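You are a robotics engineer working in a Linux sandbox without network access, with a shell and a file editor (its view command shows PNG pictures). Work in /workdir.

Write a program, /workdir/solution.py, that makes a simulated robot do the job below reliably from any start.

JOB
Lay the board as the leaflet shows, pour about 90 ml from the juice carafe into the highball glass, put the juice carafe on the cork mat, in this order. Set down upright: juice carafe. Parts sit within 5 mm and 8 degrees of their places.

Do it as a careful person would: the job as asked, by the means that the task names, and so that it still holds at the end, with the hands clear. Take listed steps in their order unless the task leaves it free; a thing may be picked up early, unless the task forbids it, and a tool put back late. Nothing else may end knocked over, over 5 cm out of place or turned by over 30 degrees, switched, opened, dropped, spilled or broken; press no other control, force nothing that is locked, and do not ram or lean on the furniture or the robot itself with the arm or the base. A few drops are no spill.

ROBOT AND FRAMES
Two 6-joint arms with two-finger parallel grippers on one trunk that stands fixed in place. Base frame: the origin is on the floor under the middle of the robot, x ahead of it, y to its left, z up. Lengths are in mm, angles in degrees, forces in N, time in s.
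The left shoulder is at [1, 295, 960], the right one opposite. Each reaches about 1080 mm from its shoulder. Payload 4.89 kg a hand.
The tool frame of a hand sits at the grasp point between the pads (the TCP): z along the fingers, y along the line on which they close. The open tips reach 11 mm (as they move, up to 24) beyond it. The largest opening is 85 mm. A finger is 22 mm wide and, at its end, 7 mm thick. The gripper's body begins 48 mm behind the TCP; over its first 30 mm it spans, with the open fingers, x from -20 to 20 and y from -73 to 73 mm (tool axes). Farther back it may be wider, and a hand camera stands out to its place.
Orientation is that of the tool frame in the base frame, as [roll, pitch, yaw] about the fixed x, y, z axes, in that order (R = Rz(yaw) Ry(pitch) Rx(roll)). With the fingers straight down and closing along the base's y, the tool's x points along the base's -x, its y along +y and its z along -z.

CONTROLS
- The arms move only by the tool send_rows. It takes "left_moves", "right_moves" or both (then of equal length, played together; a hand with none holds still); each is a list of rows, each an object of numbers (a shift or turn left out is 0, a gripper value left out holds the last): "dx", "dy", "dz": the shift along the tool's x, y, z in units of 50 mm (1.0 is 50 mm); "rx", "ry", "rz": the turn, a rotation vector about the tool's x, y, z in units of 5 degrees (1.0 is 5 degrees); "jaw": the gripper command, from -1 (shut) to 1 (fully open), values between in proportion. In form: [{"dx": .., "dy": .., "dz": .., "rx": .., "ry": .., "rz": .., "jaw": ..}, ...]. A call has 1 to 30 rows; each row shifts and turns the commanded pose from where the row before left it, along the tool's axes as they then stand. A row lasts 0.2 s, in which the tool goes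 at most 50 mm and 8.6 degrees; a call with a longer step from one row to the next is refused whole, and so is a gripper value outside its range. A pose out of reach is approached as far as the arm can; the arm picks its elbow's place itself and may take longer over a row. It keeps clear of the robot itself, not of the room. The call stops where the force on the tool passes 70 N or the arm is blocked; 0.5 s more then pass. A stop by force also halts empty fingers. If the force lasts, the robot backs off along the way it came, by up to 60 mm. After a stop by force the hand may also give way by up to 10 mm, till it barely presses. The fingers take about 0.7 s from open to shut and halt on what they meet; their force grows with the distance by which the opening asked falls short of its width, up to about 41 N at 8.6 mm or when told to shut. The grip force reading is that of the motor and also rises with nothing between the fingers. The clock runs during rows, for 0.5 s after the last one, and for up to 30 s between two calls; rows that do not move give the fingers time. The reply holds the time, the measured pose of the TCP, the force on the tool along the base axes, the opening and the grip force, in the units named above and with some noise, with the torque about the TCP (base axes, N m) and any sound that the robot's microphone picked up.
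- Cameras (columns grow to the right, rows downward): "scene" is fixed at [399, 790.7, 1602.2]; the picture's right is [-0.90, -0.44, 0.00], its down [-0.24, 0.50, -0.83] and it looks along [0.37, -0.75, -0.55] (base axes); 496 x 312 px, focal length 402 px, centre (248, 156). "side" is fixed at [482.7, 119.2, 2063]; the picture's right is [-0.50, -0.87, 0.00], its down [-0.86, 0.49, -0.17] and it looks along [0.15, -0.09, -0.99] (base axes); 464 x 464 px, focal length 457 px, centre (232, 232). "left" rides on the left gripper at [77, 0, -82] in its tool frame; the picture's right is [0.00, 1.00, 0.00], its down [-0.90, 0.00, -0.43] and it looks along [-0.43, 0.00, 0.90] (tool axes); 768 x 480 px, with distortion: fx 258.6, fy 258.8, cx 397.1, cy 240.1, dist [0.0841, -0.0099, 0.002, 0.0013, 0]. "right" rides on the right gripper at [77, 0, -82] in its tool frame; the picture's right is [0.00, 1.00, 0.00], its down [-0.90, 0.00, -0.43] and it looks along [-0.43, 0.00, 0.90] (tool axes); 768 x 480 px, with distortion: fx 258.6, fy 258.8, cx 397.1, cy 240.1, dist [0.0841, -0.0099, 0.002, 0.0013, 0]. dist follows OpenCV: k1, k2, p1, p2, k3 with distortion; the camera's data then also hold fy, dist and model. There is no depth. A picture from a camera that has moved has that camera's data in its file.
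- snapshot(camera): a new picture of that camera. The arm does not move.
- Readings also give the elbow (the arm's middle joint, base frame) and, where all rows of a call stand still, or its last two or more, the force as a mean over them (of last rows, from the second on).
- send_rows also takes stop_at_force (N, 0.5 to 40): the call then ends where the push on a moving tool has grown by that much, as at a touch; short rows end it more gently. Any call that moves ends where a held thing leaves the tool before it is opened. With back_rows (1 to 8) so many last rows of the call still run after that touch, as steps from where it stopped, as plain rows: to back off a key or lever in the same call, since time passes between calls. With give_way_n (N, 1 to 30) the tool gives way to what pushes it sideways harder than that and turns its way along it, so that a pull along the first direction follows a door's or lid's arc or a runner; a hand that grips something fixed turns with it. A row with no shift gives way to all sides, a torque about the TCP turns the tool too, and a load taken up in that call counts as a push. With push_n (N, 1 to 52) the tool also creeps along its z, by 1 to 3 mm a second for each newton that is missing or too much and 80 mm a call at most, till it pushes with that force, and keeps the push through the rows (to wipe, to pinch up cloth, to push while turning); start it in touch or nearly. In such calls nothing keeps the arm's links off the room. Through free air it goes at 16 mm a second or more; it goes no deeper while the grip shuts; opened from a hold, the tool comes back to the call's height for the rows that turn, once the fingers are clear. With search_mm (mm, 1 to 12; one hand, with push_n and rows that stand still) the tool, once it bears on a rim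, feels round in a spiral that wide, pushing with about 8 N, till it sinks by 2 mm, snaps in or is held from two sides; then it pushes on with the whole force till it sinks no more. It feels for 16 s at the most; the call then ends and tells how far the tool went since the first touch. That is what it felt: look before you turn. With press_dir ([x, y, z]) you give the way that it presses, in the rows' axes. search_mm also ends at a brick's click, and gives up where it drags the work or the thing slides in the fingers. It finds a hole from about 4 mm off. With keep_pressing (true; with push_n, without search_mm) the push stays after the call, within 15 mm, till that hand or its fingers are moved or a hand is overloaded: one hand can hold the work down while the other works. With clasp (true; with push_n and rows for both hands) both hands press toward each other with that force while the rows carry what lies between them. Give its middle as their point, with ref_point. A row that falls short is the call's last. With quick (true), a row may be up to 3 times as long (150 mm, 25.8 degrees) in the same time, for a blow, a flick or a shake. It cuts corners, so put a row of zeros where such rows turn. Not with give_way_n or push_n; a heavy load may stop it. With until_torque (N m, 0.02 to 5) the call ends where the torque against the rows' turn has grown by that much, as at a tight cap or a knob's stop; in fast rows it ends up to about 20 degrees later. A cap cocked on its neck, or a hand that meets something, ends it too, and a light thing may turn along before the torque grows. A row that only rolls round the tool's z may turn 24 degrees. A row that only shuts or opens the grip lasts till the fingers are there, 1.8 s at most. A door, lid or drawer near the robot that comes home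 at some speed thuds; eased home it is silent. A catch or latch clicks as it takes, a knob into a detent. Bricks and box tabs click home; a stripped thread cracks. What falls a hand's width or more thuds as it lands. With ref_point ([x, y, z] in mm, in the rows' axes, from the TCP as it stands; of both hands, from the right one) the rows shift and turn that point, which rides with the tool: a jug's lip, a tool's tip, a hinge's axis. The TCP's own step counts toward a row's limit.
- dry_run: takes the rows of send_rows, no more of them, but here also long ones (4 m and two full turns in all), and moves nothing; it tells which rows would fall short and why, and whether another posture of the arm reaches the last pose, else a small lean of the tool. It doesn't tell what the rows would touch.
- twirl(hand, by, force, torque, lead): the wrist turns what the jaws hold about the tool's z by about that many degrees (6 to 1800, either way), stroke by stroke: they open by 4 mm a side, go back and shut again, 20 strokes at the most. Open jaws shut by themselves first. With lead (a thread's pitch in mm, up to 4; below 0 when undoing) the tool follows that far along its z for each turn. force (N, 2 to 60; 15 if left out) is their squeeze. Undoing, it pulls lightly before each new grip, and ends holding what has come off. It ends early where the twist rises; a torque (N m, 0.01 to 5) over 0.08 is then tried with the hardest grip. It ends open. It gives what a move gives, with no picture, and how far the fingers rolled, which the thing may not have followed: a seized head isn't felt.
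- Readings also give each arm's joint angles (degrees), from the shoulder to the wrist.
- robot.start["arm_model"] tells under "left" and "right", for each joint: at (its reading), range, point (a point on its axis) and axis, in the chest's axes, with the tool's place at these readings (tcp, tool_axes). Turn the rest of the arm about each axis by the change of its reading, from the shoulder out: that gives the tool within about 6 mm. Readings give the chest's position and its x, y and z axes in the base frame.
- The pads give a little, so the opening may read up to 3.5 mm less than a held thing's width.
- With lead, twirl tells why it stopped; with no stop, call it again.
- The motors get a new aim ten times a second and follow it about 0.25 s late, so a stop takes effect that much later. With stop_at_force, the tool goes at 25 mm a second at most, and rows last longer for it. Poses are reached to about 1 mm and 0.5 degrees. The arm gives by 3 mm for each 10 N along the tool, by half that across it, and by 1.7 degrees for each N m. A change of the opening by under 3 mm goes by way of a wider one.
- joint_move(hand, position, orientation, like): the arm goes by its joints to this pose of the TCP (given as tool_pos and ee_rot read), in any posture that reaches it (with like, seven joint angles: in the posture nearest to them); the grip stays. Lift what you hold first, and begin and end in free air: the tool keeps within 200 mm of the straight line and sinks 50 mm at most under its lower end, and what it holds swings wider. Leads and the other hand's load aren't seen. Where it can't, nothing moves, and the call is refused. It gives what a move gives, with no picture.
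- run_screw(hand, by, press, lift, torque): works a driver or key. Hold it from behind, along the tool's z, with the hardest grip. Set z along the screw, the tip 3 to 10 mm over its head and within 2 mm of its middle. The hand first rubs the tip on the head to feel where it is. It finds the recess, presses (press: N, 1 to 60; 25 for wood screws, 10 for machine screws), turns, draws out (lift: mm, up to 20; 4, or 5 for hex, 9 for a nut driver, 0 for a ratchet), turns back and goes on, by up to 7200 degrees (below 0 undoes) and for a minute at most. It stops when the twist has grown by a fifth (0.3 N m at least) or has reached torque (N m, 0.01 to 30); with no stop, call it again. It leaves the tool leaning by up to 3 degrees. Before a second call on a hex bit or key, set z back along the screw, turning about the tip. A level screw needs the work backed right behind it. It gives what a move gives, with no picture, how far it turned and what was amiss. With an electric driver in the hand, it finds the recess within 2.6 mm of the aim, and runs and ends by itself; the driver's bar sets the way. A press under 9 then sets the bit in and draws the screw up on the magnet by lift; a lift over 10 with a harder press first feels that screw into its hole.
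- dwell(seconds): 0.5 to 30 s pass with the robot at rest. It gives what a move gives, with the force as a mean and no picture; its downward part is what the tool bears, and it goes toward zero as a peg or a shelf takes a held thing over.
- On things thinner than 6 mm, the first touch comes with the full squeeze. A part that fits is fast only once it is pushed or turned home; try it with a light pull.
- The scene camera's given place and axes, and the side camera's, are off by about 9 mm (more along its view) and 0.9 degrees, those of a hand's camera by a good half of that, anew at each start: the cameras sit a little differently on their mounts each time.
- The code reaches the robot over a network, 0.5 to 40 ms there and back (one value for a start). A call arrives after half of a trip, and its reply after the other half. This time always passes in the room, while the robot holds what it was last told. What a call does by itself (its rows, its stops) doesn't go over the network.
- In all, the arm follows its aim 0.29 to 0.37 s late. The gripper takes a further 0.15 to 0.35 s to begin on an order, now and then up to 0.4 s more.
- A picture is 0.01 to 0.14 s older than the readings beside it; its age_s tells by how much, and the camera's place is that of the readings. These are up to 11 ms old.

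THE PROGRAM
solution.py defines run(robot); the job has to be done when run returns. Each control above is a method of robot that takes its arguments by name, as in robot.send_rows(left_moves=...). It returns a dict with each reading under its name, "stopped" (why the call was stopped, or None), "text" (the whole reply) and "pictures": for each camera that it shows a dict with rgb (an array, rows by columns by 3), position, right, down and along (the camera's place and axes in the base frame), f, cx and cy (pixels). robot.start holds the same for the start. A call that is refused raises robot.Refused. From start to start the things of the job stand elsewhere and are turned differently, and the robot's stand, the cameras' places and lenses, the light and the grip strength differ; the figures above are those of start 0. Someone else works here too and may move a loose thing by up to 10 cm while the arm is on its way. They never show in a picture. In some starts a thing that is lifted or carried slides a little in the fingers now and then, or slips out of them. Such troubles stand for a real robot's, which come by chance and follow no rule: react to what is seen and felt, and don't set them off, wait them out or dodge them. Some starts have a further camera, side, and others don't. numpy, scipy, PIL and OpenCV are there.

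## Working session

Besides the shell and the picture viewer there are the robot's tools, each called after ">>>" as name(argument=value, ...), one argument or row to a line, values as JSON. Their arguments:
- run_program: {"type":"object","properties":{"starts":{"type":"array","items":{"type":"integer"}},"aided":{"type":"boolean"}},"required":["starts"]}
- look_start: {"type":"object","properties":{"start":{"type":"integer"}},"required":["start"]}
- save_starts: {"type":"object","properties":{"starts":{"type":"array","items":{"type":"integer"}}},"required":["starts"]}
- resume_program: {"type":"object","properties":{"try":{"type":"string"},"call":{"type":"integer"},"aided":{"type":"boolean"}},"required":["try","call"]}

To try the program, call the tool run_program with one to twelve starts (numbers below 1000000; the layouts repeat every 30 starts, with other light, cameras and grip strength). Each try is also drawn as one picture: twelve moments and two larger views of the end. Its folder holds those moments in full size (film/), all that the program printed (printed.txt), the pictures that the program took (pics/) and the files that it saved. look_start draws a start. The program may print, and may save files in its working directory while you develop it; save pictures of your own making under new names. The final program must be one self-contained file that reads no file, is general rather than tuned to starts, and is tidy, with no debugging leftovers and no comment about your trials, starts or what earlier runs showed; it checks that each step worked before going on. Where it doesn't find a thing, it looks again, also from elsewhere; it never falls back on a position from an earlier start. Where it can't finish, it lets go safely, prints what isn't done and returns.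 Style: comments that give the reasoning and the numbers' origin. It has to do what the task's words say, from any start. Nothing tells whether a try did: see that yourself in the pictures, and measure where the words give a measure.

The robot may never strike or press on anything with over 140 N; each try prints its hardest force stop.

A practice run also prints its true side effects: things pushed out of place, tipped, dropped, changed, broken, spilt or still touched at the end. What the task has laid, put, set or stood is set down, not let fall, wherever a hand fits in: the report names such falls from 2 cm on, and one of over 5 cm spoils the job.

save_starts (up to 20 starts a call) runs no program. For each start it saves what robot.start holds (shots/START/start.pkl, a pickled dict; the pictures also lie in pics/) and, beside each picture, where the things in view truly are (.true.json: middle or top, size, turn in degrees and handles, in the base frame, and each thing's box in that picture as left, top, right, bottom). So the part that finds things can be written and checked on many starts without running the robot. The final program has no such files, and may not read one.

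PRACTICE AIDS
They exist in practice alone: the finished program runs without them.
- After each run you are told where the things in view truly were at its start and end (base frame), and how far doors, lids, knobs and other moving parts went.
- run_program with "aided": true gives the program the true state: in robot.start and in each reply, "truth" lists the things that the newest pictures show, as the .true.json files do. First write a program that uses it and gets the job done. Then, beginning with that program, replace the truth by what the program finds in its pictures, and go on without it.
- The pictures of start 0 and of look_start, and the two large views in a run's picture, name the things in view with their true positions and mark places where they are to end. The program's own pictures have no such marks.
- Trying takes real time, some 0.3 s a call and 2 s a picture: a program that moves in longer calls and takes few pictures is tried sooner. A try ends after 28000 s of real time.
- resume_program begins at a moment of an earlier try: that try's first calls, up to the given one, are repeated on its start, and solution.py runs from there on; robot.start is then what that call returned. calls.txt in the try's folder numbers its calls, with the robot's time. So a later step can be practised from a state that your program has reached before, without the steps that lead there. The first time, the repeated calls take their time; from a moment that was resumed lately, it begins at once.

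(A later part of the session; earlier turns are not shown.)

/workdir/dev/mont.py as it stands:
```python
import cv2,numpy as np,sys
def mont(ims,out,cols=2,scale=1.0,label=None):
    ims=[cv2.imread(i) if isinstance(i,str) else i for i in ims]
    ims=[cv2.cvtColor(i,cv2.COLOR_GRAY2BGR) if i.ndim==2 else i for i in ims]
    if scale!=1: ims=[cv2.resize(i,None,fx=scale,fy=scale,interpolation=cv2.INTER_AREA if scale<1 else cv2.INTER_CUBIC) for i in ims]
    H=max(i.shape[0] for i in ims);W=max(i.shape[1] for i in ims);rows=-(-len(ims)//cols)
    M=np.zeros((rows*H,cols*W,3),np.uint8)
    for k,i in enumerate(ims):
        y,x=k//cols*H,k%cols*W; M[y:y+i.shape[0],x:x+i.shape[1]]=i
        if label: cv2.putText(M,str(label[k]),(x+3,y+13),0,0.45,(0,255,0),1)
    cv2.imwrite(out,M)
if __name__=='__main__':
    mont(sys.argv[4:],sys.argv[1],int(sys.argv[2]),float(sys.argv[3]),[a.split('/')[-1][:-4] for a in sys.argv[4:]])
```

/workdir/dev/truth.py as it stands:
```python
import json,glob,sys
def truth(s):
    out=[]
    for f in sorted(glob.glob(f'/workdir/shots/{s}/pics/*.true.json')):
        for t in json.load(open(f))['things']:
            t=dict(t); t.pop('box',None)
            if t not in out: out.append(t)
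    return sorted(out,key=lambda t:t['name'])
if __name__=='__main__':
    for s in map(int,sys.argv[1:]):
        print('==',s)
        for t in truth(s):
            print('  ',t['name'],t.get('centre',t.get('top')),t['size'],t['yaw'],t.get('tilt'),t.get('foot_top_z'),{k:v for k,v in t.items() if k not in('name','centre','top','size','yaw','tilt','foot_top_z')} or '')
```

```bash
cd /workdir; cat dev/parts/4_finding*
```

```text
# ---------------------------------------------------------------- finding things in pictures
# A thing is known by its marks: (feature, points in its frame, weight). The feature is a colour,
# or "edge", whose points come in pairs: the ends of short pieces of line.

Sighting = namedtuple("Sighting", "score seen pose")


def line(a, b, piece=6.0):
    points = np.linspace(a, b, max(int(length(np.subtract(a, b)) / piece), 1) + 1)
    return np.stack([points[:-1], points[1:]], 1)


def loop(points):
    return np.stack([points, np.roll(points, -1, 0)], 1)


def sides(size, z, corner=0.0, piece=6.0):
    """The straight parts of a level rectangle with rounded corners."""
    x, y = size[0] / 2, size[1] / 2
    return np.vstack([line((corner - x, k * y, z), (x - corner, k * y, z), piece) for k in (-1, 1)]
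                     + [line((k * x, corner - y, z), (k * x, y - corner, z), piece) for k in (-1, 1)])


def patch(half_x, half_y, z, step):
    return level_grid((-half_x, -half_y), (half_x, half_y), z, step).reshape(-1, 3)


def rim(kind, inset):
    points = ring(ROUND[kind][0] - inset, ROUND[kind][1], 60)
    if kind == "carafe":        # the spout rises from the circle over some 30 degrees a side
        off = np.abs(np.degrees(np.arctan2(points[:, 1], points[:, 0])))
        points[:, :2] *= 1 + np.interp(off, (0, 10, 20, 30, 40), (8.2, 5.9, 2.7, 1, 0))[:, None] / 28
    return loop(points)


def on_leaflet(a, b):
    """A line on the sheet, between points given across it and up its slope."""
    return apply(turn("y", LEAFLET_LEAN), line((0, *a), (0, *b), 14.0))


MARKS = {
    "board": [("edge", sides(BOARD, BOARD[2], 14.0), 1.0),
              ("edge", np.vstack([loop(ring(GLASS_SEAT_R, BOARD[2], 40, GLASS_SEAT)),
                                  loop(ring(RAMEKIN_SEAT_R, BOARD[2], 36, RAMEKIN_SEAT)),
                                  sides(GROOVE_SIZE, BOARD[2]) + (*GROOVE, 0)]), 1.0),
              ("wood", patch(105, 45, BOARD[2], 30), 0.5)],
    "mat": [("edge", sides(MAT, MAT[2], 3.0), 1.0), ("cork", patch(40, 40, MAT[2], 20), 0.7)],
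    "glass": [("edge", np.vstack([rim("glass", 0.3), rim("glass", 2.3)]), 1.0),
              ("juice", ring(9, 24, 8), 0.3), ("juice", ring(9, 85, 8), -0.2)],
    "carafe": [("edge", np.vstack([rim("carafe", 0.3), rim("carafe", 2.3)]), 1.0),
               ("juice", ring(16, 85, 8), 0.3)],
    "tumbler": [("edge", rim("tumbler", 0.3), 1.0)],
    "ramekin": [("edge", rim("ramekin", 3.3), 1.0), ("china", ring(24.7, 34, 24), 0.3),
                ("almond", ring(8, 22, 12), 0.5)],
    "cup": [("edge", np.vstack([rim("cup", 0.2), rim("cup", 2.6)]), 1.0), ("steel", ring(20, 40, 16), 0.1)],
    "pan": [("edge", sides(np.subtract(PAN, 3), PAN[2], 12.0), 1.0),
            ("wood", patch(60, 60, PAN[2], 30), -0.5)],
    "straw": [("edge", sides((STRAW_LENGTH, 2 * STRAW_R), 0.0)[:-2], 1.0),
              ("copper", patch(88, 0, 0.0, 4), 0.6)],
    "rest": [("edge", sides(REST, 4.0), 1.0), ("wood", patch(54, 9, 6.0, 6), 1.0)],
    "leaflet": [("edge", on_leaflet((-205, 0), (205, 0)), 1.0),
                ("edge", on_leaflet((-200, 143), (200, 143)), 1.0),
                ("wood", on_leaflet((-190, 64), (-110, 64))[:, 0], 1.0),
                ("edge", np.vstack([on_leaflet((y, 10), (y, 200)) for y in (-210, -101, 0, 101, 210)]), 2.0)],
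    # These two look different from each side; their marks here serve only to come upon them.
    "wedge": [("peel", ring(5, 20, 6), 1.0), ("juice", ring(5, 20, 6), 0.7)],
    "cube": [("streaks", patch(12, 12, 17.0, 3), 1.0), ("streaks", ring(30, 17.0), -1.5)],
}
SYMMETRY = {"board": 360, "mat": 90, "pan": 90, "straw": 180, "rest": 180, "leaflet": 360,
            "carafe": 360, "wedge": 360, "cube": 90}       # the others look alike at any turn
WALLS = {"glass": (29.7,), "carafe": (28.1, 25.8), "ramekin": (25.9,)}      # radii that show as lines
SEE_THROUGH = {"cube": 200.0}     # things this far behind the ice would be taken for its lines


def cube_marks(eye):
    """Through each face show the cube's far edges, drawn nearer by refraction (index 1.5).

    A line that runs on past the cube, as the counter's seam does, counts against it."""
    half, lines, onward = CUBE / 2, [], []
    for axis, sign in product(range(3), (-1, 1)):
        normal, first, second = sign * np.roll(np.eye(3), -axis, 0)
        middle = half * (UP + normal)
        ray = (middle - eye) / length(middle - eye)
        facing = -ray @ normal
        if facing > 0.12:
            first, second = [way if way @ ray > 0 else -way for way in (first, second)]
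            u, v = [half - 1 - 21 * (ray @ way) / np.sqrt(1.25 + facing ** 2) for way in (first, second)]
            corner = middle + u * first + v * second
            for way, off in ((second, v), (first, u)):
                lines.append(line(corner, corner - (10 + off) * way, 2.0))
                onward += [line(corner + (20 * end - off) * way, corner + (32 * end - off) * way, 3.0)
                           for end in (-1, 1)]
    lines, onward = np.vstack(lines), np.vstack(onward)
    return [("edge", lines, 1.0), ("streaks", lines.mean(1), 1.0), ("streaks", onward.mean(1), -2.0)]


def wedge_marks(eye):
    """The wedge's outline as seen from the eye, with fruit inside it and none outside."""
    points = SURFACE["wedge"]
    ray = (points.mean(0) - eye) / length(points.mean(0) - eye)
    first = np.cross(ray, (0.36, 0.48, 0.8))
    flat = (points - eye) @ np.c_[first, np.cross(ray, first)] / ((points - eye) @ ray)[:, None]
    hull = points[cv2.convexHull(np.float32(flat), returnPoints=False).ravel()]
    lines = np.vstack([line(a, b, 3.0) for a, b in loop(hull)])
    outward = np.cross(lines[:, 1] - lines[:, 0], ray)
    outward *= 2.0 / length(outward)[:, None]
    return [("edge", lines, 1.0), ("fruit", lines.mean(1) - outward, 1.0),
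            ("fruit", lines.mean(1) + outward, -1.0)]


def straw_marks(eye):
    """The straw's outline faces the eye; seen aslant, its round ends reach beyond its axis."""
    arc, ends = np.linspace(-36, 36, 5), []
    for x in (-STRAW_LENGTH / 2, STRAW_LENGTH / 2):
        across = STRAW_R * np.c_[sin(arc), cos(arc) * np.sign(1 - eye[0] / x)]
        ends.append(loop(np.c_[x + 0 * arc, across])[:-1])
    facing = turn("x", np.degrees(np.arctan2(-eye[1], eye[2])))
    return [(feature, apply(facing, points), weight)
            for feature, points, weight in (*MARKS["straw"], ("edge", np.vstack(ends), 0.4))]


def marks_of(kind, eye):
    """The marks as they show from an eye, which is given in the thing's frame."""
    by_side = {"cube": cube_marks, "wedge": wedge_marks, "straw": straw_marks}
    return by_side[kind](eye) if kind in by_side else MARKS[kind]


def marks_in_hand(kind, eye):
    """The holding hand sees a vessel's rim too much aslant to go by, so walls and foot count too."""
    if kind not in WALLS:
        return marks_of(kind, eye)
    facing, walls = turn("z", np.angle(eye @ (1, 1j, 0), True)), []
    for radius, side in product(WALLS[kind], (-1, 1)):      # where the line of sight grazes them
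        x = radius ** 2 / max(length(eye[:2]), radius)
        walls.append(line(8 * UP, 0.7 * ROUND[kind][1] * UP) + (x, side * np.sqrt(radius ** 2 - x ** 2), 0))
    foot = loop(ring(WALLS[kind][0], 3.5))
    return [("edge", np.vstack([rim(kind, 0.3), rim(kind, 3.2 if kind == "ramekin" else 2.3)]), 1.0),
            ("edge", apply(facing, np.vstack(walls)), 0.5),
            ("edge", apply(facing, foot[foot[:, :, 0].min(1) > x]), 0.5)]


def sample_blurred(image, pixels, sigma):
    low = np.clip(pixels.reshape(-1, 2).min(0) - 3 * sigma, 0, np.subtract(image.shape[1::-1], 2)).astype(int)
    high = np.maximum(pixels.reshape(-1, 2).max(0) + 3 * sigma, low).astype(int) + 2
    part = np.float32(image[low[1]:high[1], low[0]:high[0]])
    return sample(blur(part, sigma) if sigma > 0.4 else part, pixels - low)


def about(point, vector):
    return shift(*point) @ spin(vector) @ shift(*-point)


def on_level(kind):
    """The moves of a thing that stays level; a unit of each shifts its outline by about 1 mm."""
    turning = 57.3 / length(SURFACE[kind][:, :2]).max() * {"carafe": 3}.get(kind, kind in SYMMETRY)
    return lambda pose, by: shift(*by[:2]) @ about(pose[:3, 3], by[2] * turning * UP) @ pose


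def in_fingers(kind, tool, pivot):
    """The moves of a thing between the pads, as far as the hand's camera can tell them.

    Each may slide along its axis. The tipped carafe also swings about the fingertips, and the
    ramekin may sit off the pads' middle."""
    def moved(pose, by):
        held_at, closing, up = apply(pose, pivot), tool[:3, 1], pose[:3, 2]
        slide = by[0] * up + 0.5 * by[1] * (kind == "ramekin") * np.cross(up, closing)
        return shift(*slide) @ about(held_at - 10 * up, 0.7 * by[1] * (kind == "carafe") * closing) @ pose
    return moved


def agreement(kind, pose, views, others, moved, marked, offsets, softness):
    """How well the marks show (about 1 at best) for each offset from the pose, and how much
    of the thing the best view sees."""
    nudged = [moved(pose, unit) for unit in np.eye(3)]
    sums, counts, seen = {}, {}, 0.0
    for view in views:
        distance = length(view.eye() - apply(pose, SURFACE[kind].mean(0)))
        sigma = softness * view.camera.focal[0] / distance
        marks = marked(kind, apply(np.linalg.inv(pose), view.eye()))
        middles = [points.mean(1) if feature == "edge" else points for feature, points, _ in marks]
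        shown = view.shows(apply(pose, np.vstack(middles)), others, SEE_THROUGH.get(kind, 0.0))
        shown = np.split(shown, np.cumsum([len(points) for points in middles]))
        seen = max(seen, shown[0].mean())
        for k, (feature, points, _) in enumerate(marks):
            if not shown[k].any():
                continue
            here, *there = view.pixels(np.array([apply(p, middles[k][shown[k]]) for p in (pose, *nudged)]))
            pixels = here + np.tensordot(offsets, np.array(there) - here, 1)
            if feature == "edge":
                way = np.diff(view.pixels(apply(pose, points[shown[k]])), axis=1)[:, 0] @ (1, 1j)
                way = (way / np.maximum(abs(way), 1e-6)) ** 2
                values = (sample_blurred(view.edges, pixels, sigma) * np.c_[way.real, way.imag]).sum(2)
            else:
                values = sample_blurred(view.colours[feature], pixels, sigma) / 255
            trust = (300 / distance) ** 2 / len(points)
            sums[k] = sums.get(k, 0) + trust * values.sum(1)
            counts[k] = counts.get(k, 0.25) + trust * shown[k].sum()
    weights = [weight for _, _, weight in marks]
    total = sum((weights[k] * sums[k] / counts[k] for k in sums), np.zeros(len(offsets)))
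    return total / sum(w for w in weights if w > 0), seen


def in_the_way(things, points):
    """What may hide these points of a thing: not the board, if the thing is on it or in it."""
    return [thing for thing in things if thing.kind != "board" or points[..., 2].min() < COUNTER + SEAT - 1]


def fit(kind, pose, views, others=(), steps=(2.0, 0.8, 0.25), moved=None, marked=marks_of):
    """Shift and turn the pose, by ever finer steps, to where the marks agree best."""
    moved = moved or on_level(kind)
    others = in_the_way(others, apply(pose, SURFACE[kind]))
    grid = np.array(list(product(range(-3, 4), repeat=3)), float)
    outline = apply(pose, MARKS[kind][0][1])
    views = [view for view in views if view.at(view.free, outline).any()]
    if not views:
        return Sighting(0.0, 0.0, pose)
    for step in steps:
        scores, seen = agreement(kind, pose, views, others, moved, marked, grid * step, 0.6 * step)
        best = (scores - 1e-4 * length(grid)).argmax()
        pose = moved(pose, grid[best] * step)
    return Sighting(scores[best], seen, pose)


def plan_of(feature, plane, views, others, beyond):
    """A feature as the views together show it on a level plane."""
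    total, count = 0.0, 0.15
    for view in views:
        pixels = np.float32(view.pixels(plane))
        if feature == "edge":
            values = sample(blur(view.edges, 1.2), pixels).view(np.complex64)[..., 0]
            way = np.sqrt(values)
            along_x, along_y = np.gradient(pixels.view(np.complex64)[..., 0])
            way = (way * along_y.conj()).imag - 1j * (way * along_x.conj()).imag
            values = abs(values) * (way / (abs(way) + 1e-9)) ** 2
        else:
            values = sample(blur(view.colours[feature], 1.2), pixels) / 255
        coarse = plane[::2, ::2]
        trust = view.shows(coarse, others, beyond) * np.minimum(350 / length(coarse - view.eye()), 1) ** 2
        trust = cv2.erode(np.kron(trust, np.ones((2, 2)))[:len(plane), :plane.shape[1]], disc(1))
        total, count = total + trust * values, count + trust
    return total / count


def guesses(kind, area, z, views, others, count):
    """The likeliest poses in the area for a thing at height z, by its level marks."""
    marks = [mark for mark in MARKS[kind] if np.ptp(mark[1][..., 2]) < 1]
    size = max(length(points[..., :2]).max() for _, points, _ in marks)
    step = max(3.0, size / 30)
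    plane = level_grid(area.min(0)[:2] - size, area.max(0)[:2] + size, z, step)
    plans = {key: plan_of(key[0], plane + key[1] * UP, views, in_the_way(others, plane),
                          SEE_THROUGH.get(kind, 0.0))
             for key in {(feature, points.flat[2]) for feature, points, _ in marks}}
    half = int(size / step) + 2
    best, best_yaw = np.full(plane.shape[:2], -np.inf), np.zeros(plane.shape[:2])
    for yaw in np.arange(0, SYMMETRY.get(kind, 1) if marks[0][0] == "edge" else 1, 110 * step / size):
        score = 0.0
        for feature, points, weight in marks:
            flat = apply(turn("z", yaw), points) @ (1, 1j, 0)
            values = np.ones(len(flat))
            if feature == "edge":
                flat, values = flat.mean(1), np.exp(2j * np.angle(flat[:, 1] - flat[:, 0]))
            stencil = np.zeros((2 * half + 1,) * 2, complex)
            cells = np.round([flat.real / step, flat.imag / step]).astype(int) + half
            np.add.at(stencil, tuple(cells), values * weight / len(values))
            for part in (np.real, np.imag) if feature == "edge" else (np.real,):
                score = score + cv2.filter2D(np.float32(part(plans[feature, points.flat[2]])), -1,
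                                             np.float32(part(stencil)), borderType=cv2.BORDER_CONSTANT)
        best_yaw[score > best] = yaw
        best = np.maximum(best, score)
    outline = ConvexHull(area[:, :2]).equations
    best[(plane[..., :2] @ outline[:, :2].T + outline[:, 2]).max(2) > 10] = -np.inf
    poses = []
    for _ in range(count):
        cell = np.unravel_index(best.argmax(), best.shape)
        poses.append(placed(*plane[cell], best_yaw[cell]))
        best[length(plane - plane[cell]) < 26] = -np.inf
    return poses


def ground(point, things):
    """The height of whatever a small thing would lie on at this point."""
    for thing in things:
        size, top = {"pan": (PAN, PAN_FLOOR), "board": (BOARD, BOARD[2]),
                     "mat": (MAT, MAT[2])}.get(thing.kind, ((0, 0), 0))
        if np.all(np.abs(apply(np.linalg.inv(thing.pose), point)[:2]) < np.array(size[:2]) / 2):
            return COUNTER + top
    return COUNTER


def on_rim(vessel, yaw):
    """The wedge with its notch on a vessel's rim, on the side given by yaw."""
    radius, height = ROUND[vessel.kind]
    return placed(*vessel.pose[:3, 3], yaw) @ shift(radius - 1.5, 0, height - NOTCH)


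def ways_to_lie(kind, guess, things):
    """The poses that a guess stands for: what its level marks cannot tell apart."""
    x, y, _ = spot = guess[:3, 3]
    levels = {ground(spot + aside, things) for aside in ring(20, 0, 8)}     # near an edge, either one
    if kind == "cube":
        return [placed(x, y, z, yaw) for z in levels for yaw in (0, 30, 60)]
    if kind == "wedge":
        return ([placed(x, y, z, yaw) @ resting(kind, turn("x", -roll) @ shift(z=-20)) for z in levels
                 for roll in (0, WEDGE_LYING, WEDGE_UPTURNED) for yaw in range(0, 360 if roll else 180, 30)]
                + [on_rim(thing, np.angle((spot - thing.pose[:3, 3]) @ (1, 1j, 0), True))
                   for thing in things if thing.kind in ("cup", "glass") and apart(guess, thing.pose) < 50])
    z = ground(spot, things)
    if kind == "straw":
        return [placed(x, y, height, yaw_of(guess)) for height in (z + STRAW_R, COUNTER + STRAW_ON_REST)]
    if kind in ("glass", "ramekin", "carafe"):
        return [placed(x, y, height, yaw_of(guess)) for height in {z, min(z, COUNTER + SEAT)}]
    return [guess, guess @ turn("z", 180)] if kind == "board" else [guess]


def best_first(sightings):
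    return sorted(sightings, key=lambda sighting: -sighting.score)


def find(kind, area, views, others):
    """The best sightings of a kind of thing in the area, the best first."""
    # On the counter, on the board or the rest, and for the wedge also up on the glass.
    heights = {"straw": (STRAW_R, STRAW_ON_REST), "glass": (0, SEAT + 3), "ramekin": (0, SEAT + 3),
               "wedge": (0, BOARD[2], SEAT + ROUND["glass"][1] - NOTCH)}.get(kind, (0,))
    count = {"cube": 16, "wedge": 2, "cup": 6, "rest": 6}.get(kind, 3)
    coarse = (4.0, 2.0) if kind == "wedge" else (2.5,)     # what shows of the peel may be far off its middle
    sightings = []
    for guess in [g for z in heights for g in guesses(kind, area, COUNTER + z, views, others, count)]:
        rough = best_first(fit(kind, pose, views, others, coarse) for pose in ways_to_lie(kind, guess, others))
        sightings += best_first(fit(kind, s.pose, views, others) for s in rough[:1 + len(rough) // 3][:6])[:1]
    if kind in ("cup", "rest", "cube"):     # the edges of the board and the pan look much like these
        sightings = [s for s in sightings if abs(ground(s.pose[:3, 3], others) - s.pose[2, 3]) < 1]
    if kind in ("cube", *ROUND):    # neither stands inside a vessel
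        sightings = [s for s in sightings if all(apart(s.pose, thing.pose) > ROUND[thing.kind][0] + 10
                                                 for thing in others if thing.kind in ROUND)]

    def weight(sighting):       # a few marks agree by chance more easily than all of them
        if kind == "cube" and sum(fit(kind, sighting.pose, [view], others, (0.1,)).score > 0.17
                                  for view in views) < 2:
            return 0.35         # in one picture alone, any dark line can pass for ice
        return min(sighting.seen + 0.4, 1.0)
    return best_first(s._replace(score=s.score * weight(s)) for s in sightings)


def juice_level(carafe, view):
    """Height of the juice in the upright carafe: where its far wall stops being red all across.

    Returns None if it does not do so sharply."""
    heights = np.arange(15.0, 125.0, 0.25)
    away = np.angle((carafe[:3, 3] - view.eye()) @ (1, 1j, 0), True)
    wall = apply(placed(*carafe[:3, 3], away - 60), ring(CARAFE_BORE, 0.0, 120)[:41])
    crimson = view.tones[1] - view.tones[2]         # wood, cork and peel are as yellow as they are red
    red = np.percentile(view.at(crimson, wall + heights[:, None, None] * UP), 20, axis=1)
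    # A reflection on the surface is passed over, since there is red again beyond it.
    red = np.maximum.accumulate(np.clip(red, 0, 0.6)[::-1])[::-1]
    level = np.argmax(red < red[0] / 2)
    return heights[level] if level > 8 and red[level - 8] - red[level:][:9].min() > 0.12 else None
```

```bash
cd /workdir; cat dev/parts/7_planning*; cat dev/logtail.py; cat dev/lib.py; cat dev/trace.py; cat dev/show.py; ls runs | tail -12
```

```text
# ---------------------------------------------------------------- choosing a grip

# width: what the fingers read on the thing; before, squeeze, after: the openings asked on the way
# in, to hold (about 5 N for each mm short) and to let go; height: where the pads take it; below:
# how far under that they may reach; lift: what takes it clear of the board, the pan or a rim.
Hold = namedtuple("Hold", "width before squeeze after height below lift tilts")
HOLDS = {
    "glass": Hold(58.8, 85, 0, 76, 123, 20, 40, (0, -15, 15, -30, 30, -45, 45)),
    "carafe": Hold(57.8, 85, 0, 78, 119, 20, 40, (0, -30, 30, -45, 45)),
    "ramekin": Hold(50.8, 70, 0, 62, 22, 14, 40, (0, -15, 15, -30, 30, -45, 45)),
    "cup": Hold(53.5, 68, 0, 64, 34, 8, 10, (0, -15, 15, -30, 30, -45, 45)),
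    "cube": Hold(27.9, 48, 23, 33, 20, 9, 42, (0, -10, 15, 30, 42, -38, -50, -58)),
    "wedge": Hold(21.9, 38, 16.5, 32, 28.5, 8.5, 40, (0, -15, 15, -30, 30, -40, 40)),
    "lying wedge": Hold(55.0, 66, 52.8, 65, 2.0, 1.5, 55, (0, -12, 12)),
    "straw": Hold(7.6, 22, 3, 16, 0, 6.5, 40, (0, -10, 10, -20, 20)),
    "lying straw": Hold(7.6, 24, 3, 16, 0, 3.2, 40, (0, -8, 8)),
}
SHUT = Hold(0, 0, 0, 0, 0, 0, 0, (0, -18, 18, -35, 35, -50, 50))       # for pushing with the fingertips
STAND_OFF = 70.0                 # from here the camera sees the thing past the fingertips
CAMERA_ON_TOOL = (77.0, 0.0, -82.0)
TIGHT = 2.0                      # a plan that costs more is worth a detour
Grip = namedtuple("Grip", "hold pose cost")     # the tool's pose in the thing's frame
Plan = namedtuple("Plan", "cost hand grip symmetry goal")


def posture(kind, pose):
    """The name of the hold that suits a thing in this pose; there is none for an upturned wedge."""
    if kind == "straw" and abs(pose[2, 3] - COUNTER - STRAW_ON_REST) > 0.5:
        return "lying straw"
    if kind == "wedge" and pose[2, 2] < 0.7:
        return "lying wedge" if pose[2, 2] > -0.7 else "upturned wedge"
    return kind


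def pinch(hold, tilt):
    """The tool over a point that its pads are to take, tilted about the line they close on."""
    off_middle = np.clip(tilt / 8, -4, 4) * (hold.below < 10)      # toward the pads' lower corner
    depth = (hold.below - (PAD_HALF - abs(off_middle)) * sin(abs(tilt))) / cos(tilt)
    return leaning((tilt, 0), 0) @ shift(-off_middle, 0, depth - tip_reach(hold.width))


@lru_cache(maxsize=None)
def grips_of(name):
    hold = HOLDS[name]
    if name.endswith("straw"):  # off its middle, the knuckles pass the glass more easily
        ends = (-52, 52, -76, 76) if name == "lying straw" else ()
        frames = [(shift(x), abs(x) / 100) for x in (0, -14, 14, -28, 28, *ends)]
    elif name == "lying wedge":     # by its two tips; askew only as a last resort, since it may slip
        frames = [(turn("x", WEDGE_LYING) @ turn("z", askew) @ placed(askew / 16, y, hold.height, yaw), cost)
                  for askew, y, cost in ((0, 3, 0), (0, 8, 0.6), (-9, 4, 0.7), (9, 4, 0.7), (-18, 5, 3), (18, 5, 3))
                  for yaw in (90, -90)]
    elif name == "wedge":       # higher up if the fingertips must keep over the board
        frames = [(shift(z=hold.height + z), z / 4) for z in (0, 4)]
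    elif name == "carafe":      # no pad may lie on the spout
        frames = [(placed(0, 0, hold.height, yaw + back), (yaw / 120) ** 2)
                  for yaw in (0, -20, 20, -40, 40, -56, 56) for back in (0, 180)]
    elif name == "cube":        # off its middle if it stands against something
        frames = [(shift(x, 0, hold.height), abs(x) / 12) for x in (0, -6, 6)]
    else:
        frames = [(shift(z=hold.height), 0)]
    return [Grip(hold, frame @ pinch(hold, tilt), cost + 0.3 * (tilt / max(hold.tilts)) ** 2)
            for frame, cost in frames for tilt in hold.tilts]


def symmetries(name):
    """The turns by which a hold may go round its thing, each with its cost."""
    if name == "straw":
        return [(turn("z", yaw) @ turn("x", roll), 1 - cos(roll))
                for yaw in (0, 180) for roll in range(-36, 37, 6)]
    if name == "cube":          # ice is slippery: the shutting pads turn it square to themselves
        return [(turn("z", yaw + askew), (askew / 32) ** 2)
                for yaw in range(0, 360, 90) for askew in range(-32, 33, 8)]
    step = 360 if name in ("carafe", "lying wedge") else 15 if name in ROUND else 180
    return [(turn("z", yaw), 0.0) for yaw in range(0, 360, step)]


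def backed(pose, distance=STAND_OFF):
    return pose @ shift(z=-distance)


def cheapest(plans, count):
    return sorted(plans, key=lambda plan: plan[0])[:count]


def supports(thing, others):
    return [each for each in others
            if each.kind in ("board", "mat") and ground(thing.surface().mean(0), [each]) > COUNTER]


class Planner:
    """Chooses hand and grip. A destination is a function of both that lists (cost, goal)."""

    def __init__(self, room):
        self.room = room
        self.within_both = np.mean(list(room.arms.base.values()), 0)[:2] + (500, 0)    # arms' easy reach

    def in_and_out(self, hand, tools, opening, lift, near, things):
        """The cost of coming to each tool pose along the fingers, and of rising from it."""
        tools = np.reshape(tools, (-1, 4, 4))
        costs = self.room.crowding(hand, tools, opening, None, near, things)
        fits = costs < np.inf
        passed = ([backed(tools[fits], back) for back in (15, 35, STAND_OFF)]
                  + [raised(tools[fits], part * lift) for part in (0.5, 1)])
        on_way = self.room.crowding(hand, passed, opening, None, near, things)
        costs[fits] = np.maximum(costs[fits], on_way.reshape(len(passed), -1).max(0))
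        return costs

    def reaching(self, hand, thing, pose, tools, hold):
        """The cost of taking the thing from a pose, with the tool at each of these."""
        there, others = Thing(thing.kind, pose), self.room.besides(thing)
        under = supports(there, others)
        costs = self.in_and_out(hand, tools, hold.before, hold.lift, [there, *under], [there, *others])
        # Nothing else may be between the fingers when they shut.
        shut = self.room.crowding(hand, tools, hold.width, None, under, others)
        return np.where(shut < np.inf, costs, np.inf)

    def takes(self, thing, pose):
        """All ways to take the thing from a pose, as plans without a goal."""
        name = posture(thing.kind, pose)
        if name not in HOLDS:
            return []
        ways = list(product(grips_of(name), symmetries(name)))
        tools = [pose @ symmetry @ grip.pose for grip, (symmetry, _) in ways]
        return [Plan(cost + grip.cost + askew, hand, grip, symmetry, None) for hand in HANDS
                for cost, (grip, (symmetry, askew))
                in zip(self.reaching(hand, thing, pose, tools, HOLDS[name]), ways) if cost < np.inf]

    def onto(self, thing, goals, near=()):
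        """The destination that sets the thing down at any one of the goals."""
        def destination(hand, grip):
            costs = self.in_and_out(hand, np.array(goals) @ grip.pose, grip.hold.after, grip.hold.lift,
                                    near, self.room.besides(thing))
            return [(cost, goal) for cost, goal in zip(costs, goals) if cost < np.inf]
        return destination

    def direct(self, thing, pose, destination, known=None):
        """The best plan for one hand to take the thing from this pose to the destination."""
        known, plans, others = {} if known is None else known, [], self.room.besides(thing)
        for plan in self.takes(thing, pose):
            key, yaw = (plan.hand, id(plan.grip)), yaw_of(pose @ plan.symmetry)
            if key not in known:
                known[key] = [(cost, goal, yaw_of(goal)) for cost, goal in destination(plan.hand, plan.grip)]
            options = [(plan.cost + cost + abs(wrapped(there - yaw)) / 900, goal) for cost, goal, there in known[key]]
            plans += [plan._replace(cost=cost, goal=goal) for cost, goal in cheapest(options, 2)]

        def hidden(plan):       # the part of the thing that the camera could not see on the way in
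            eye = apply(backed(pose @ plan.symmetry @ plan.grip.pose), CAMERA_ON_TOOL)
            points = apply(raised(pose, 3), SURFACE[thing.kind])
            return np.any([each.hides(points, eye) for each in others], 0).mean()

        for _, plan in cheapest([(plan.cost + hidden(plan), plan) for plan in cheapest(plans, 40)], 12):
            load, hold = Thing(thing.kind, pose, np.linalg.inv(plan.grip.pose)), plan.grip.hold
            ends = [raised(end @ plan.grip.pose, hold.lift) for end in (pose @ plan.symmetry, plan.goal)]
            if self.room.route(plan.hand, *ends, hold.width, load, others, alone=True):
                return plan
        return None

    def free_spots(self, thing, attitude, toward, count, yaws=range(0, 360, 30)):
        """Poses on bare counter, in roomy spots near a point, where the thing could wait."""
        spots, bare = self.room.bare
        space = np.min([bare] + [each.distance(spots) for each in self.room.besides(thing)], 0)
        space -= min(length(SURFACE[thing.kind][:, :2]).max(), 45)
        worth = np.where(space > 22, np.minimum(space, 70) - length(spots[:, :2] - toward) / 4, -np.inf)
        poses = []
        for _ in range(count):
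            spot = spots[worth.argmax()]
            if worth.max() > -np.inf and ground(spot, self.room.things) == COUNTER:
                poses += [placed(*spot, yaw) @ resting(thing.kind, attitude) for yaw in yaws]
            worth[length(spots - spot) < 110] = -np.inf

        def fits(pose):         # the straw is longer than the spot is wide
            points = apply(pose, SURFACE[thing.kind])
            return (bare[length(points[:, None, :2] - spots[:, :2]).argmin(1)].min() > 20 and
                    min(each.distance(points).min() for each in self.room.besides(thing)) > 15)
        return [pose for pose in poses if fits(pose)]

    def waiting_spots(self, thing, destination):
        """Poses before the robot from which the thing could go on, each with that cost."""
        attitude = turn("z", -yaw_of(thing.pose)) @ spin(turn_of(thing.pose))
        spots = self.free_spots(thing, attitude, self.within_both, 4)
        known, distinct = {}, SYMMETRY.get(thing.kind, 30)
        onward = [(self.direct(thing, spot, destination, known), spot)
                  for spot in spots if (yaw_of(spot) + 1) % 360 < distinct]
        return [(plan.cost, spot) for plan, spot in onward if plan]

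    def halfway(self, thing, spots):
        """The best plan that leaves the thing at one of the waiting spots; its cost is the whole way's."""
        def destination(hand, grip):
            turns = [turn("z", yaw) for yaw in range(0, 360, SYMMETRY.get(thing.kind, 30))]
            goals = [(onward, spot @ each) for onward, spot in spots for each in turns]
            costs = self.in_and_out(hand, [goal @ grip.pose for _, goal in goals], grip.hold.after,
                                    grip.hold.lift, (), self.room.besides(thing))
            return [(cost + onward, goal) for cost, (onward, goal) in zip(costs, goals) if cost < np.inf]
        return self.direct(thing, thing.pose, destination)

    def nudges(self, thing):
        """Ways to push a small thing 40 mm into the open with shut fingers: (cost, hand, from, to).

        An upturned wedge is best pushed across its edge, so that it falls on its side."""
        points, others, options = thing.surface(), self.room.besides(thing), []
        under, upturned = supports(thing, others), posture(thing.kind, thing.pose) == "upturned wedge"
        height = max(points[:, 2].max() - 16, points[:, 2].min() + 2.5)
        tips = np.array([turn("z", yaw) @ pinch(SHUT, tilt) for yaw in range(0, 360, 45) for tilt in SHUT.tilts])
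        for heading in range(0, 360, 30):
            frame = placed(*points.mean(0)[:2], height, yaw_of(thing.pose) + heading)
            way, behind = frame[:3, 0], apply(np.linalg.inv(frame), points)[:, 0].min() - 20
            gaps = [min(each.distance(points + far * way).min() for each in others if each not in under)
                    for far in (15, 30, 45)]
            starts, ends = frame @ shift(behind) @ tips, frame @ shift(behind + 50) @ tips
            for hand in HANDS if min(gaps) > 2 else ():
                costs = (self.in_and_out(hand, starts, 0, 0, [thing, *under], [thing, *others])
                         + self.in_and_out(hand, ends, 0, 0, under, others)
                         + 40 / gaps[-1] + 4 * upturned * cos(heading) ** 2)
                options += [(cost, hand, *tools) for cost, *tools in zip(costs, starts, ends) if cost < np.inf]
        return options

    def out_of_the_way(self, neighbour, hindrance):
        """The plan that moves a neighbour, unturned, to where it adds least to a cost.

        The cup goes only 38 mm, since it is to stay within 50 mm of its place."""
        here, others, options = neighbour.pose, self.room.besides(neighbour), []
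        if neighbour.kind == "cup":
            spots = [shift(*aside) @ here for aside in ring(38, 0, 16)]
        else:
            spots = self.free_spots(neighbour, spin(turn_of(here)), self.within_both, 5, yaws=(0,))
        for spot in spots:
            neighbour.pose = spot
            gap = min(each.distance(neighbour.surface()).min() for each in others)
            if gap > 6:
                options.append((hindrance() + 6 / gap, spot))
        neighbour.pose = here
        plans = []
        for (rest, spot), plan in product(cheapest(options, 4), cheapest(self.takes(neighbour, here), 30)):
            plans += [plan._replace(cost=plan.cost + cost + rest, goal=goal) for cost, goal
                      in self.onto(neighbour, [spot @ plan.symmetry])(plan.hand, plan.grip)]
        return min(plans, key=lambda plan: plan.cost, default=None)


# ======== development only: log of pictures, readings and truth
import pickle as _pickle, time as _time, traceback as _tb
class _Spy:
    def __init__(s, robot):
        s._r = robot; s.start = robot.start; s.Refused = robot.Refused; s.log = []; s.last = robot.start; s.n = 0; s.over = False
        s._keep('start', {}, robot.start)
    def _keep(s, name, kw, r):
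        e = {k: v for k, v in r.items() if k not in ('pictures', 'text')}
        e['call'] = name; e['n'] = s.n; e['cpu'] = _time.process_time(); s.n += 1
        e['kw'] = {k: (len(v) if k.endswith('moves') else v) for k, v in kw.items()}
        e['rows'] = {k: v for k, v in kw.items() if k.endswith('moves')}
        if JOBS: e['aim'] = dict(JOBS[0].arms.aim)
        if JOBS and name == 'snapshot':
            e['belief'] = [(t.kind, t.pose, t.in_hand) for t in JOBS[0].things]
            e['held'] = {h: t and (t.kind, t.in_hand) for h, t in JOBS[0].held.items()}
        e['where'] = [f.name for f in _tb.extract_stack()[:-2] if 'solution' in f.filename or f.filename.startswith('<')]
        e['pictures'] = {c: dict(p, rgb=cv2.imencode('.png', p['rgb'])[1]) for c, p in (r.get('pictures') or {}).items() if name in ('start', 'snapshot')}
        s.log.append(e); s.last = r
    def __getattr__(s, name):
        def call(**kw):
            if s.over: raise KeyboardInterrupt
            r = DROP(s, name, kw) or getattr(s._r, name)(**kw); s._keep(name, kw, r); s.over |= r.get('time', 0) > 1500; return r
        return call
JOBS = []
DROP = lambda *a: None
_init = Room.__init__
def _init2(s, *a): _init(s, *a); JOBS.append(s)
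Room.__init__ = _init2
_print = print
def print(*a):
    SPY.log.append(dict(call='print', n=SPY.n - 1, text=' '.join(map(str, a)), kw={}, where=[]))
    SPY.over |= sum(e['call'] == 'print' for e in SPY.log) > 18
    if not SPY.log[-1]['text'].endswith(': drop.'): _print('[%d]' % (SPY.n - 1), SPY.log[-1]['text'].replace('Once more: the ', '').replace(' where it had been', '')[:100])
_run = run
AFTER = lambda: None
def run(robot):
    global SPY
    SPY = spy = _Spy(robot); t = _time.time()
    try: _run(spy); AFTER()
    except KeyboardInterrupt: pass
    finally:
        _pickle.dump(spy.log, open('log.pkl', 'wb'))
        _print('real %.0f cpu %.0f sim %.0f calls %d' % (_time.time() - t, _time.process_time(), [e['time'] for e in spy.log if 'time' in e][-1], spy.n))
import glob,sys,pickle,time,os
sys.path.insert(0,'/workdir/dev')
for _f in sorted(glob.glob('/workdir/dev/parts/*.py')): exec(compile(open(_f).read(),_f,'exec'))
np.set_printoptions(suppress=True,precision=2,linewidth=180)
from mont import mont
from truth import truth
KINDS={'serving board':'board','highball glass':'glass','large ice cube':'cube','notched orange wedge':'wedge','almond ramekin':'ramekin','copper straw':'straw','juice carafe':'carafe','cork mat':'mat','ice pan':'pan','rocks glass':'tumbler','garnish cup':'cup','straw rest':'rest','drink leaflet':'leaflet'}
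def start(s): return pickle.load(open(f'/workdir/shots/{s}/start.pkl','rb'))
def tool_of(d,h):
    T=shift(*d[h+'_tool_pos']); T[:3,:3]=Rotation.from_euler('xyz',d[h+'_ee_rot'],degrees=True).as_matrix(); return T
def true_pose(t):
    k=KINDS.get(t['name']); c=np.array(t.get('centre',t.get('top')),float); yaw=t['yaw']
    if k=='mat': return placed(c[0],c[1],945,yaw)
    if k=='straw': return placed(*c,yaw)
    if k=='wedge': return placed(*c,yaw)@turn('x',-69 if t['tilt']>50 else 0)@shift(z=-15.5)
    if k=='leaflet': return placed(c[0],c[1],945,yaw+90)@shift(-98.6)
    if k=='carafe': yaw-=90
    return placed(c[0],c[1],t['foot_top_z'][0],yaw)
def true_things(T): return [Thing(KINDS[t['name']],true_pose(t)) for t in T if t['name'] in KINDS and not (t['name']=='cork mat' and 'top' not in t)]
def rundir(s,run=None): return sorted(glob.glob('/workdir/runs/%s_start%d'%('*' if run is None else '%03d'%run,s)))[-1]
def readlog(d):
    L=pickle.load(open(d+'/log.pkl','rb'))
    return L
def dec(p): return dict(p,rgb=cv2.imdecode(p['rgb'],1))
class Log:
    def __init__(s,d,cal=True):
        s.dir=d; s.L=L=readlog(d); st=L[0]
        s.cams={n:Camera(dec(p),tool_of(st,n) if n in HANDS else None) for n,p in st['pictures'].items()}
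        s.first=[View(s.cams[n],dec(p)) for n,p in st['pictures'].items()]
        a=work_area(s.first); s.area=a[np.minimum(length(a-[60,420,960]),length(a-[60,-420,960]))<REACH]
        s.views=[]; last=st; s.things=[]
        for e in L[1:]:
            if e['call']!='snapshot': last=e if 'left_width' in e else last; continue
            n,p=list(e['pictures'].items())[0]
            H=(e.get('held') or {}).get(n); load=H and Thing(H[0],None,H[1])
            v=View(s.cams[n],dec(p),tool_of(last,n) if n in HANDS else None,last.get(n+'_width',85.),load); s.views.append(v); META[v]=dict(name=n,read=last,truth=e.get('truth',[]),where=e['where'],n=e['n'],note=e.get('note'),held=e.get('held'),belief=[Thing(*b) for b in e.get('belief',[])],tool=tool_of(last,n) if n in HANDS else None)
        s.by={META[v]['n']:v for v in s.views}
        s.survey=[]
        for v in s.views:
            if 'sweep' not in META[v]['where']: break
            s.survey.append(v)
        for T in [st.get('truth',[])]+[META[v]['truth'] for v in s.survey]:
            for t in true_things(T):
                if not any(o.kind==t.kind and apart(o.pose,t.pose)<10 for o in s.things): s.things.append(t)
        for h in HANDS:
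            if any(v.camera is s.cams[h] for v in s.survey): s.cams[h].balance([v.rgb for v in s.survey if v.camera is s.cams[h]])
        s.flip=False
        if cal:
            f=d+'/cal.pkl'
            if not os.path.exists(f):
                r=calibrate(s.survey,s.area); pickle.dump(({h:s.cams[h].error for h in HANDS},r),open(f,'wb'))
            m,s.res=pickle.load(open(f,'rb'))
            for h in HANDS: s.cams[h].error=m[h]
            for t in s.things:
                if t.kind=='wedge' and t.pose[2,2]<.9:
                    c=apply(t.pose,(0,0,15.5)); alt=shift(*c)@turn('z',180)@shift(*-c)@t.pose
                    if fit('wedge',alt,s.survey,(),(.3,)).score>fit('wedge',t.pose,s.survey,(),(.3,)).score: t.pose=alt; s.flip=True
import weakref
META=weakref.WeakKeyDictionary()
def bgr(v): return v.rgb[:,:,::-1].copy()
def err(kind,pose,true):
    d=pose[:3,3]-true[:3,3]; a=wrapped(yaw_of(pose)-yaw_of(true),180 if kind=='wedge' and true[2,2]>.9 else SYMMETRY[kind]) if kind in SYMMETRY else 0
    return np.r_[d,a]
SURV=(60,61,62,63,64,65,66,67,71,73,76,81)
def pmap(f,xs):
    import multiprocessing as mp
    cv2.setNumThreads(0)
    with mp.get_context('fork').Pool(2,maxtasksperchild=1) as p: return p.map(f,xs,1)

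def overlay(v,kind,poses,size=240,mm=110):
    c=apply(poses[0],SURFACE[kind].mean(0)); px=v.pixels(c); k=size/mm*length(v.eye()-c)/258*(v.local(c)[2]/length(v.eye()-c))
    im=cv2.warpAffine(np.uint8(np.clip(bgr(v)/np.exp(v.camera.white[::-1])*190,0,255)),np.array([[k,0,size/2-k*px[0]],[0,k,size/2-k*px[1]]]),(size,size),flags=cv2.INTER_CUBIC)
    for P,col in zip(poses,((0,200,0),(255,0,0),(0,0,255))):
        for f,pts,_ in marks_of(kind,apply(np.linalg.inv(P),v.eye())):
            if f=='edge':
                for q in (v.pixels(apply(P,pts.mean(1)))-px)*k+size/2: cv2.circle(im,tuple(q.round().astype(int).tolist()),1,col,-1)
    return im
def nearest(views,kind,pose,n=2):
    S=apply(pose,SURFACE[kind]); return sorted([v for v in views if v.at(v.free,S).mean()>.6],key=lambda v:length(v.eye()-S.mean(0)))[:n]
def layout(s): return [Thing(k,p.copy()) for k,p in pickle.load(open('/workdir/dev/layouts.pkl','rb'))[s%30]]
def planview(things,size=330):
    im=np.full((size*750//1150,size,3),255,np.uint8); k=size/1150
    for t in things:
        for part in PARTS[t.kind]:
            P=apply(t.pose,part); q=np.int32(np.c_[(600-P[:,1])*k,(1150-P[:,0])*k]*8)
            cv2.polylines(im,[cv2.convexHull(q)],True,{'wedge':(0,120,255),'cube':(255,0,0),'straw':(0,0,200),'carafe':(200,0,200),'glass':(0,160,0)}.get(t.kind,(70,70,70)),1,cv2.LINE_AA,3)
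    return im
def checks(G):
    """(view, role, believed thing, true pose, others) for each confirming picture of a log"""
    lastheld=None; seenkeys=[]
    for v in G.views:
        M=META[v]; W=M['where']; B=M['belief']; H=(M['held'] or {}).get(M['name']); P=M['tool']
        if H: lastheld=H[0]
        loose=[t for t in B if t.in_hand is None]; ahead=apply(P,(0,0,75)); out=[]
        near=lambda T:min(T,key=lambda t:length(apply(t.pose,(0,0,HOLDS[t.kind].height if t.kind in HOLDS else 0))-ahead)) if T else None
        if W[-2]=='pick': out.append(('pick',near([t for t in loose if t.kind in HOLDS])))
        if W[-2] in('put','set_aside'): out.append(('after',near([t for t in loose if t.kind==('glass' if lastheld=='cube' and W[-2]=='put' else lastheld)])))
        if H and W[-3]=='carry_over' and W[-4] in('put','pour'): out.append(('base-'+H[0],near([t for t in loose if t.kind==({'cube':'glass','wedge':'glass','carafe':'mat'}.get(H[0],'board') if W[-4]=='put' else 'board')])))
        for role,t in out:
            T=[q for q in true_things(M['truth']) if t and q.kind==t.kind]
            if not T or any(r==role and steps_between(P,Q,(10,5))<1 and k==len(B) for r,Q,k in seenkeys): continue
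            seenkeys.append((role,P,len(B)))
            tp=min(T,key=lambda q:apart(q.pose,t.pose)).pose
            if t.kind=='wedge' and tp[2,2]<.9:
                c=apply(tp,(0,0,15.5)); alt=shift(*c)@turn('z',180)@shift(*-c)@tp
                if G.flip: tp=alt
            yield v,role,t,tp,[o for o in loose if o is not t]

def synthetic(seed):
    """a layout mixed from the known ones; returns things and the start whose robot stand it uses"""
    rng=np.random.default_rng(seed); A=pickle.load(open('/workdir/dev/layouts.pkl','rb'))
    def frame(s): m=[p for k,p in A[s] if k=='mat'][0]; return placed(*m[:2,3],0,45*(s==16))
    s0=int(rng.integers(30)); F=frame(s0)
    def dense(t):
        if t.kind in BLOCKS: return np.vstack([apply(t.pose@f,np.array(list(product(np.linspace(-.5,.5,2+int(sz[0]//8)),np.linspace(-.5,.5,2+int(sz[1]//8)),(0,.3,1))))*sz) for sz,f in BLOCKS[t.kind][:1 if t.kind=='leaflet' else 9]])
        return t.surface()
    while True:
        T=[Thing(k,p.copy()) for k,p in A[s0] if k in('mat','tumbler')]
        for grp in (('leaflet',),('board',),('straw','rest'),('cup','wedge'),('pan',),('carafe',),('glass',),('ramekin',))+(('cube',),)*4:
            for _ in range(60):
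                s=int(rng.integers(30)); N=[Thing(k,F@np.linalg.inv(frame(s))@p) for k,p in A[s] if k in grp]
                if grp==('cube',): N=[N[rng.integers(4)]]
                c=N[0].pose[:3,3]*[1,1,0]; k=grp[0]
                J=shift(*c+np.r_[rng.uniform(-1,1,2)*(8 if k=='leaflet' else 22),0])@turn('z',rng.uniform(-1,1)*{'leaflet':2,'board':18,'straw':12}.get(k,180)+180*(k=='board' and rng.random()<.3))@shift(*-c)
                for t in N: t.pose=J@t.pose
                if k=='cube':
                    pan=[t for t in T if t.kind=='pan'][0]; N[0].pose[2,3]=945+4*(np.abs(pan.local(N[0].pose[:3,3])[:2]).max()<75)
                if all(o.distance(dense(t)).min()>1.5 and t.distance(dense(o)).min()>1.5 and (apart(o.pose,t.pose)>28 or o.kind=='pan' and k=='cube') and not (o.kind in('pan','tumbler') and k!='cube' and apart(o.pose,t.pose)<72) for t in N for o in T): T+=N; break
            else: break
        else: return T,s0
exec(open('/workdir/dev/lib.py').read())
s=int(sys.argv[1]); a,b=int(sys.argv[2]),int(sys.argv[3]); kinds=sys.argv[4].split(',') if len(sys.argv)>4 else []
L=readlog(rundir(s,int(os.environ['RUN']) if 'RUN' in os.environ else None)); h='left'
for e in L:
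    if e['call']=='print':
        if a<=e['n']<=b: print('   >>',e['text'])
        continue
    for H in HANDS:
        if H+'_moves' in e['kw'] or e['kw'].get('camera')==H: h=H
    if not a<=e['n']<=b: continue
    o='%d %s '%(e['n'],'/'.join(w for w in e['where'] if w not in('<module>','run','work','send','follow','step','_run_code','_run_module_code','run_path','_run_module_as_main','call'))[-34:])
    if e['call']=='snapshot':
        o+='SNAP'
        for t in true_things(e.get('truth',[])):
            if t.kind in kinds and (t.kind!='cube' or apart(t.pose,P)<120): o+=' %s%s y%.0f'%(t.kind,t.pose[:3,3].round(1),yaw_of(t.pose))
    elif h+'_tool_pos' in e:
        P=tool_of(e,h); ly=lean_and_yaw(P)
        o+='%s%s t%.0f %s l%.0f y%.0f w%.1f g%.0f F%s'%(h[0].upper(),e['kw'].get(h+'_moves',''),e['time'],P[:3,3].round(1),length(ly[0]),ly[1],e[h+'_width'],e[h+'_gripper_force'],np.round(e[h+'_ft_force'],1))
        if e.get('stopped'): o+=' STOP '+e['stopped'][:70]
        if e.get('heard'): o+=' HEARD %s'%e['heard']
    print(' '.join(o.split()))
exec(open('/workdir/dev/lib.py').read())
# show.py START n1,n2,.. [kinds]: the pictures with believed (green) and true (blue) marks
s=int(sys.argv[1]); G=Log(rundir(s,int(os.environ['RUN']) if 'RUN' in os.environ else None)); kinds=sys.argv[3].split(',') if len(sys.argv)>3 else []
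ims=[]
for n in map(int,sys.argv[2].split(',')):
    v=G.by[n]; M=META[v]; im=np.uint8(np.clip(bgr(v)/np.exp(v.camera.white[::-1])*190,0,255))
    bel=[t for t in M['belief'] if t.in_hand is None]+[Thing(H[0],tool_of(M['read'],h)@H[1]) for h,H in M['held'].items() if H]
    for T,col in ((bel,(0,220,0)),(true_things(M['truth']) if 'NOTRUE' not in os.environ else [],(255,0,0))):
        for t in T:
            if t.kind in kinds:
                for f,pts,_ in marks_of(t.kind,apply(np.linalg.inv(t.pose),v.eye())):
                    if f=='edge':
                        for q in v.pixels(apply(t.pose,pts.mean(1))): cv2.circle(im,tuple(q.round().astype(int).tolist()),1,col,-1)
    cv2.putText(im,str(n),(5,20),0,.7,(0,0,255),2); ims.append(im)
while len(ims)%2: ims.append(0*ims[0])
cv2.imwrite('/workdir/v/show.png',np.vstack([np.hstack(ims[i:i+2]) for i in range(0,len(ims),2)]))
022_start278
022_start289
022_start293
022_start297
023_start300
023_start302
023_start305
023_start307
023_start309
023_start310
023_start312
023_start314
```

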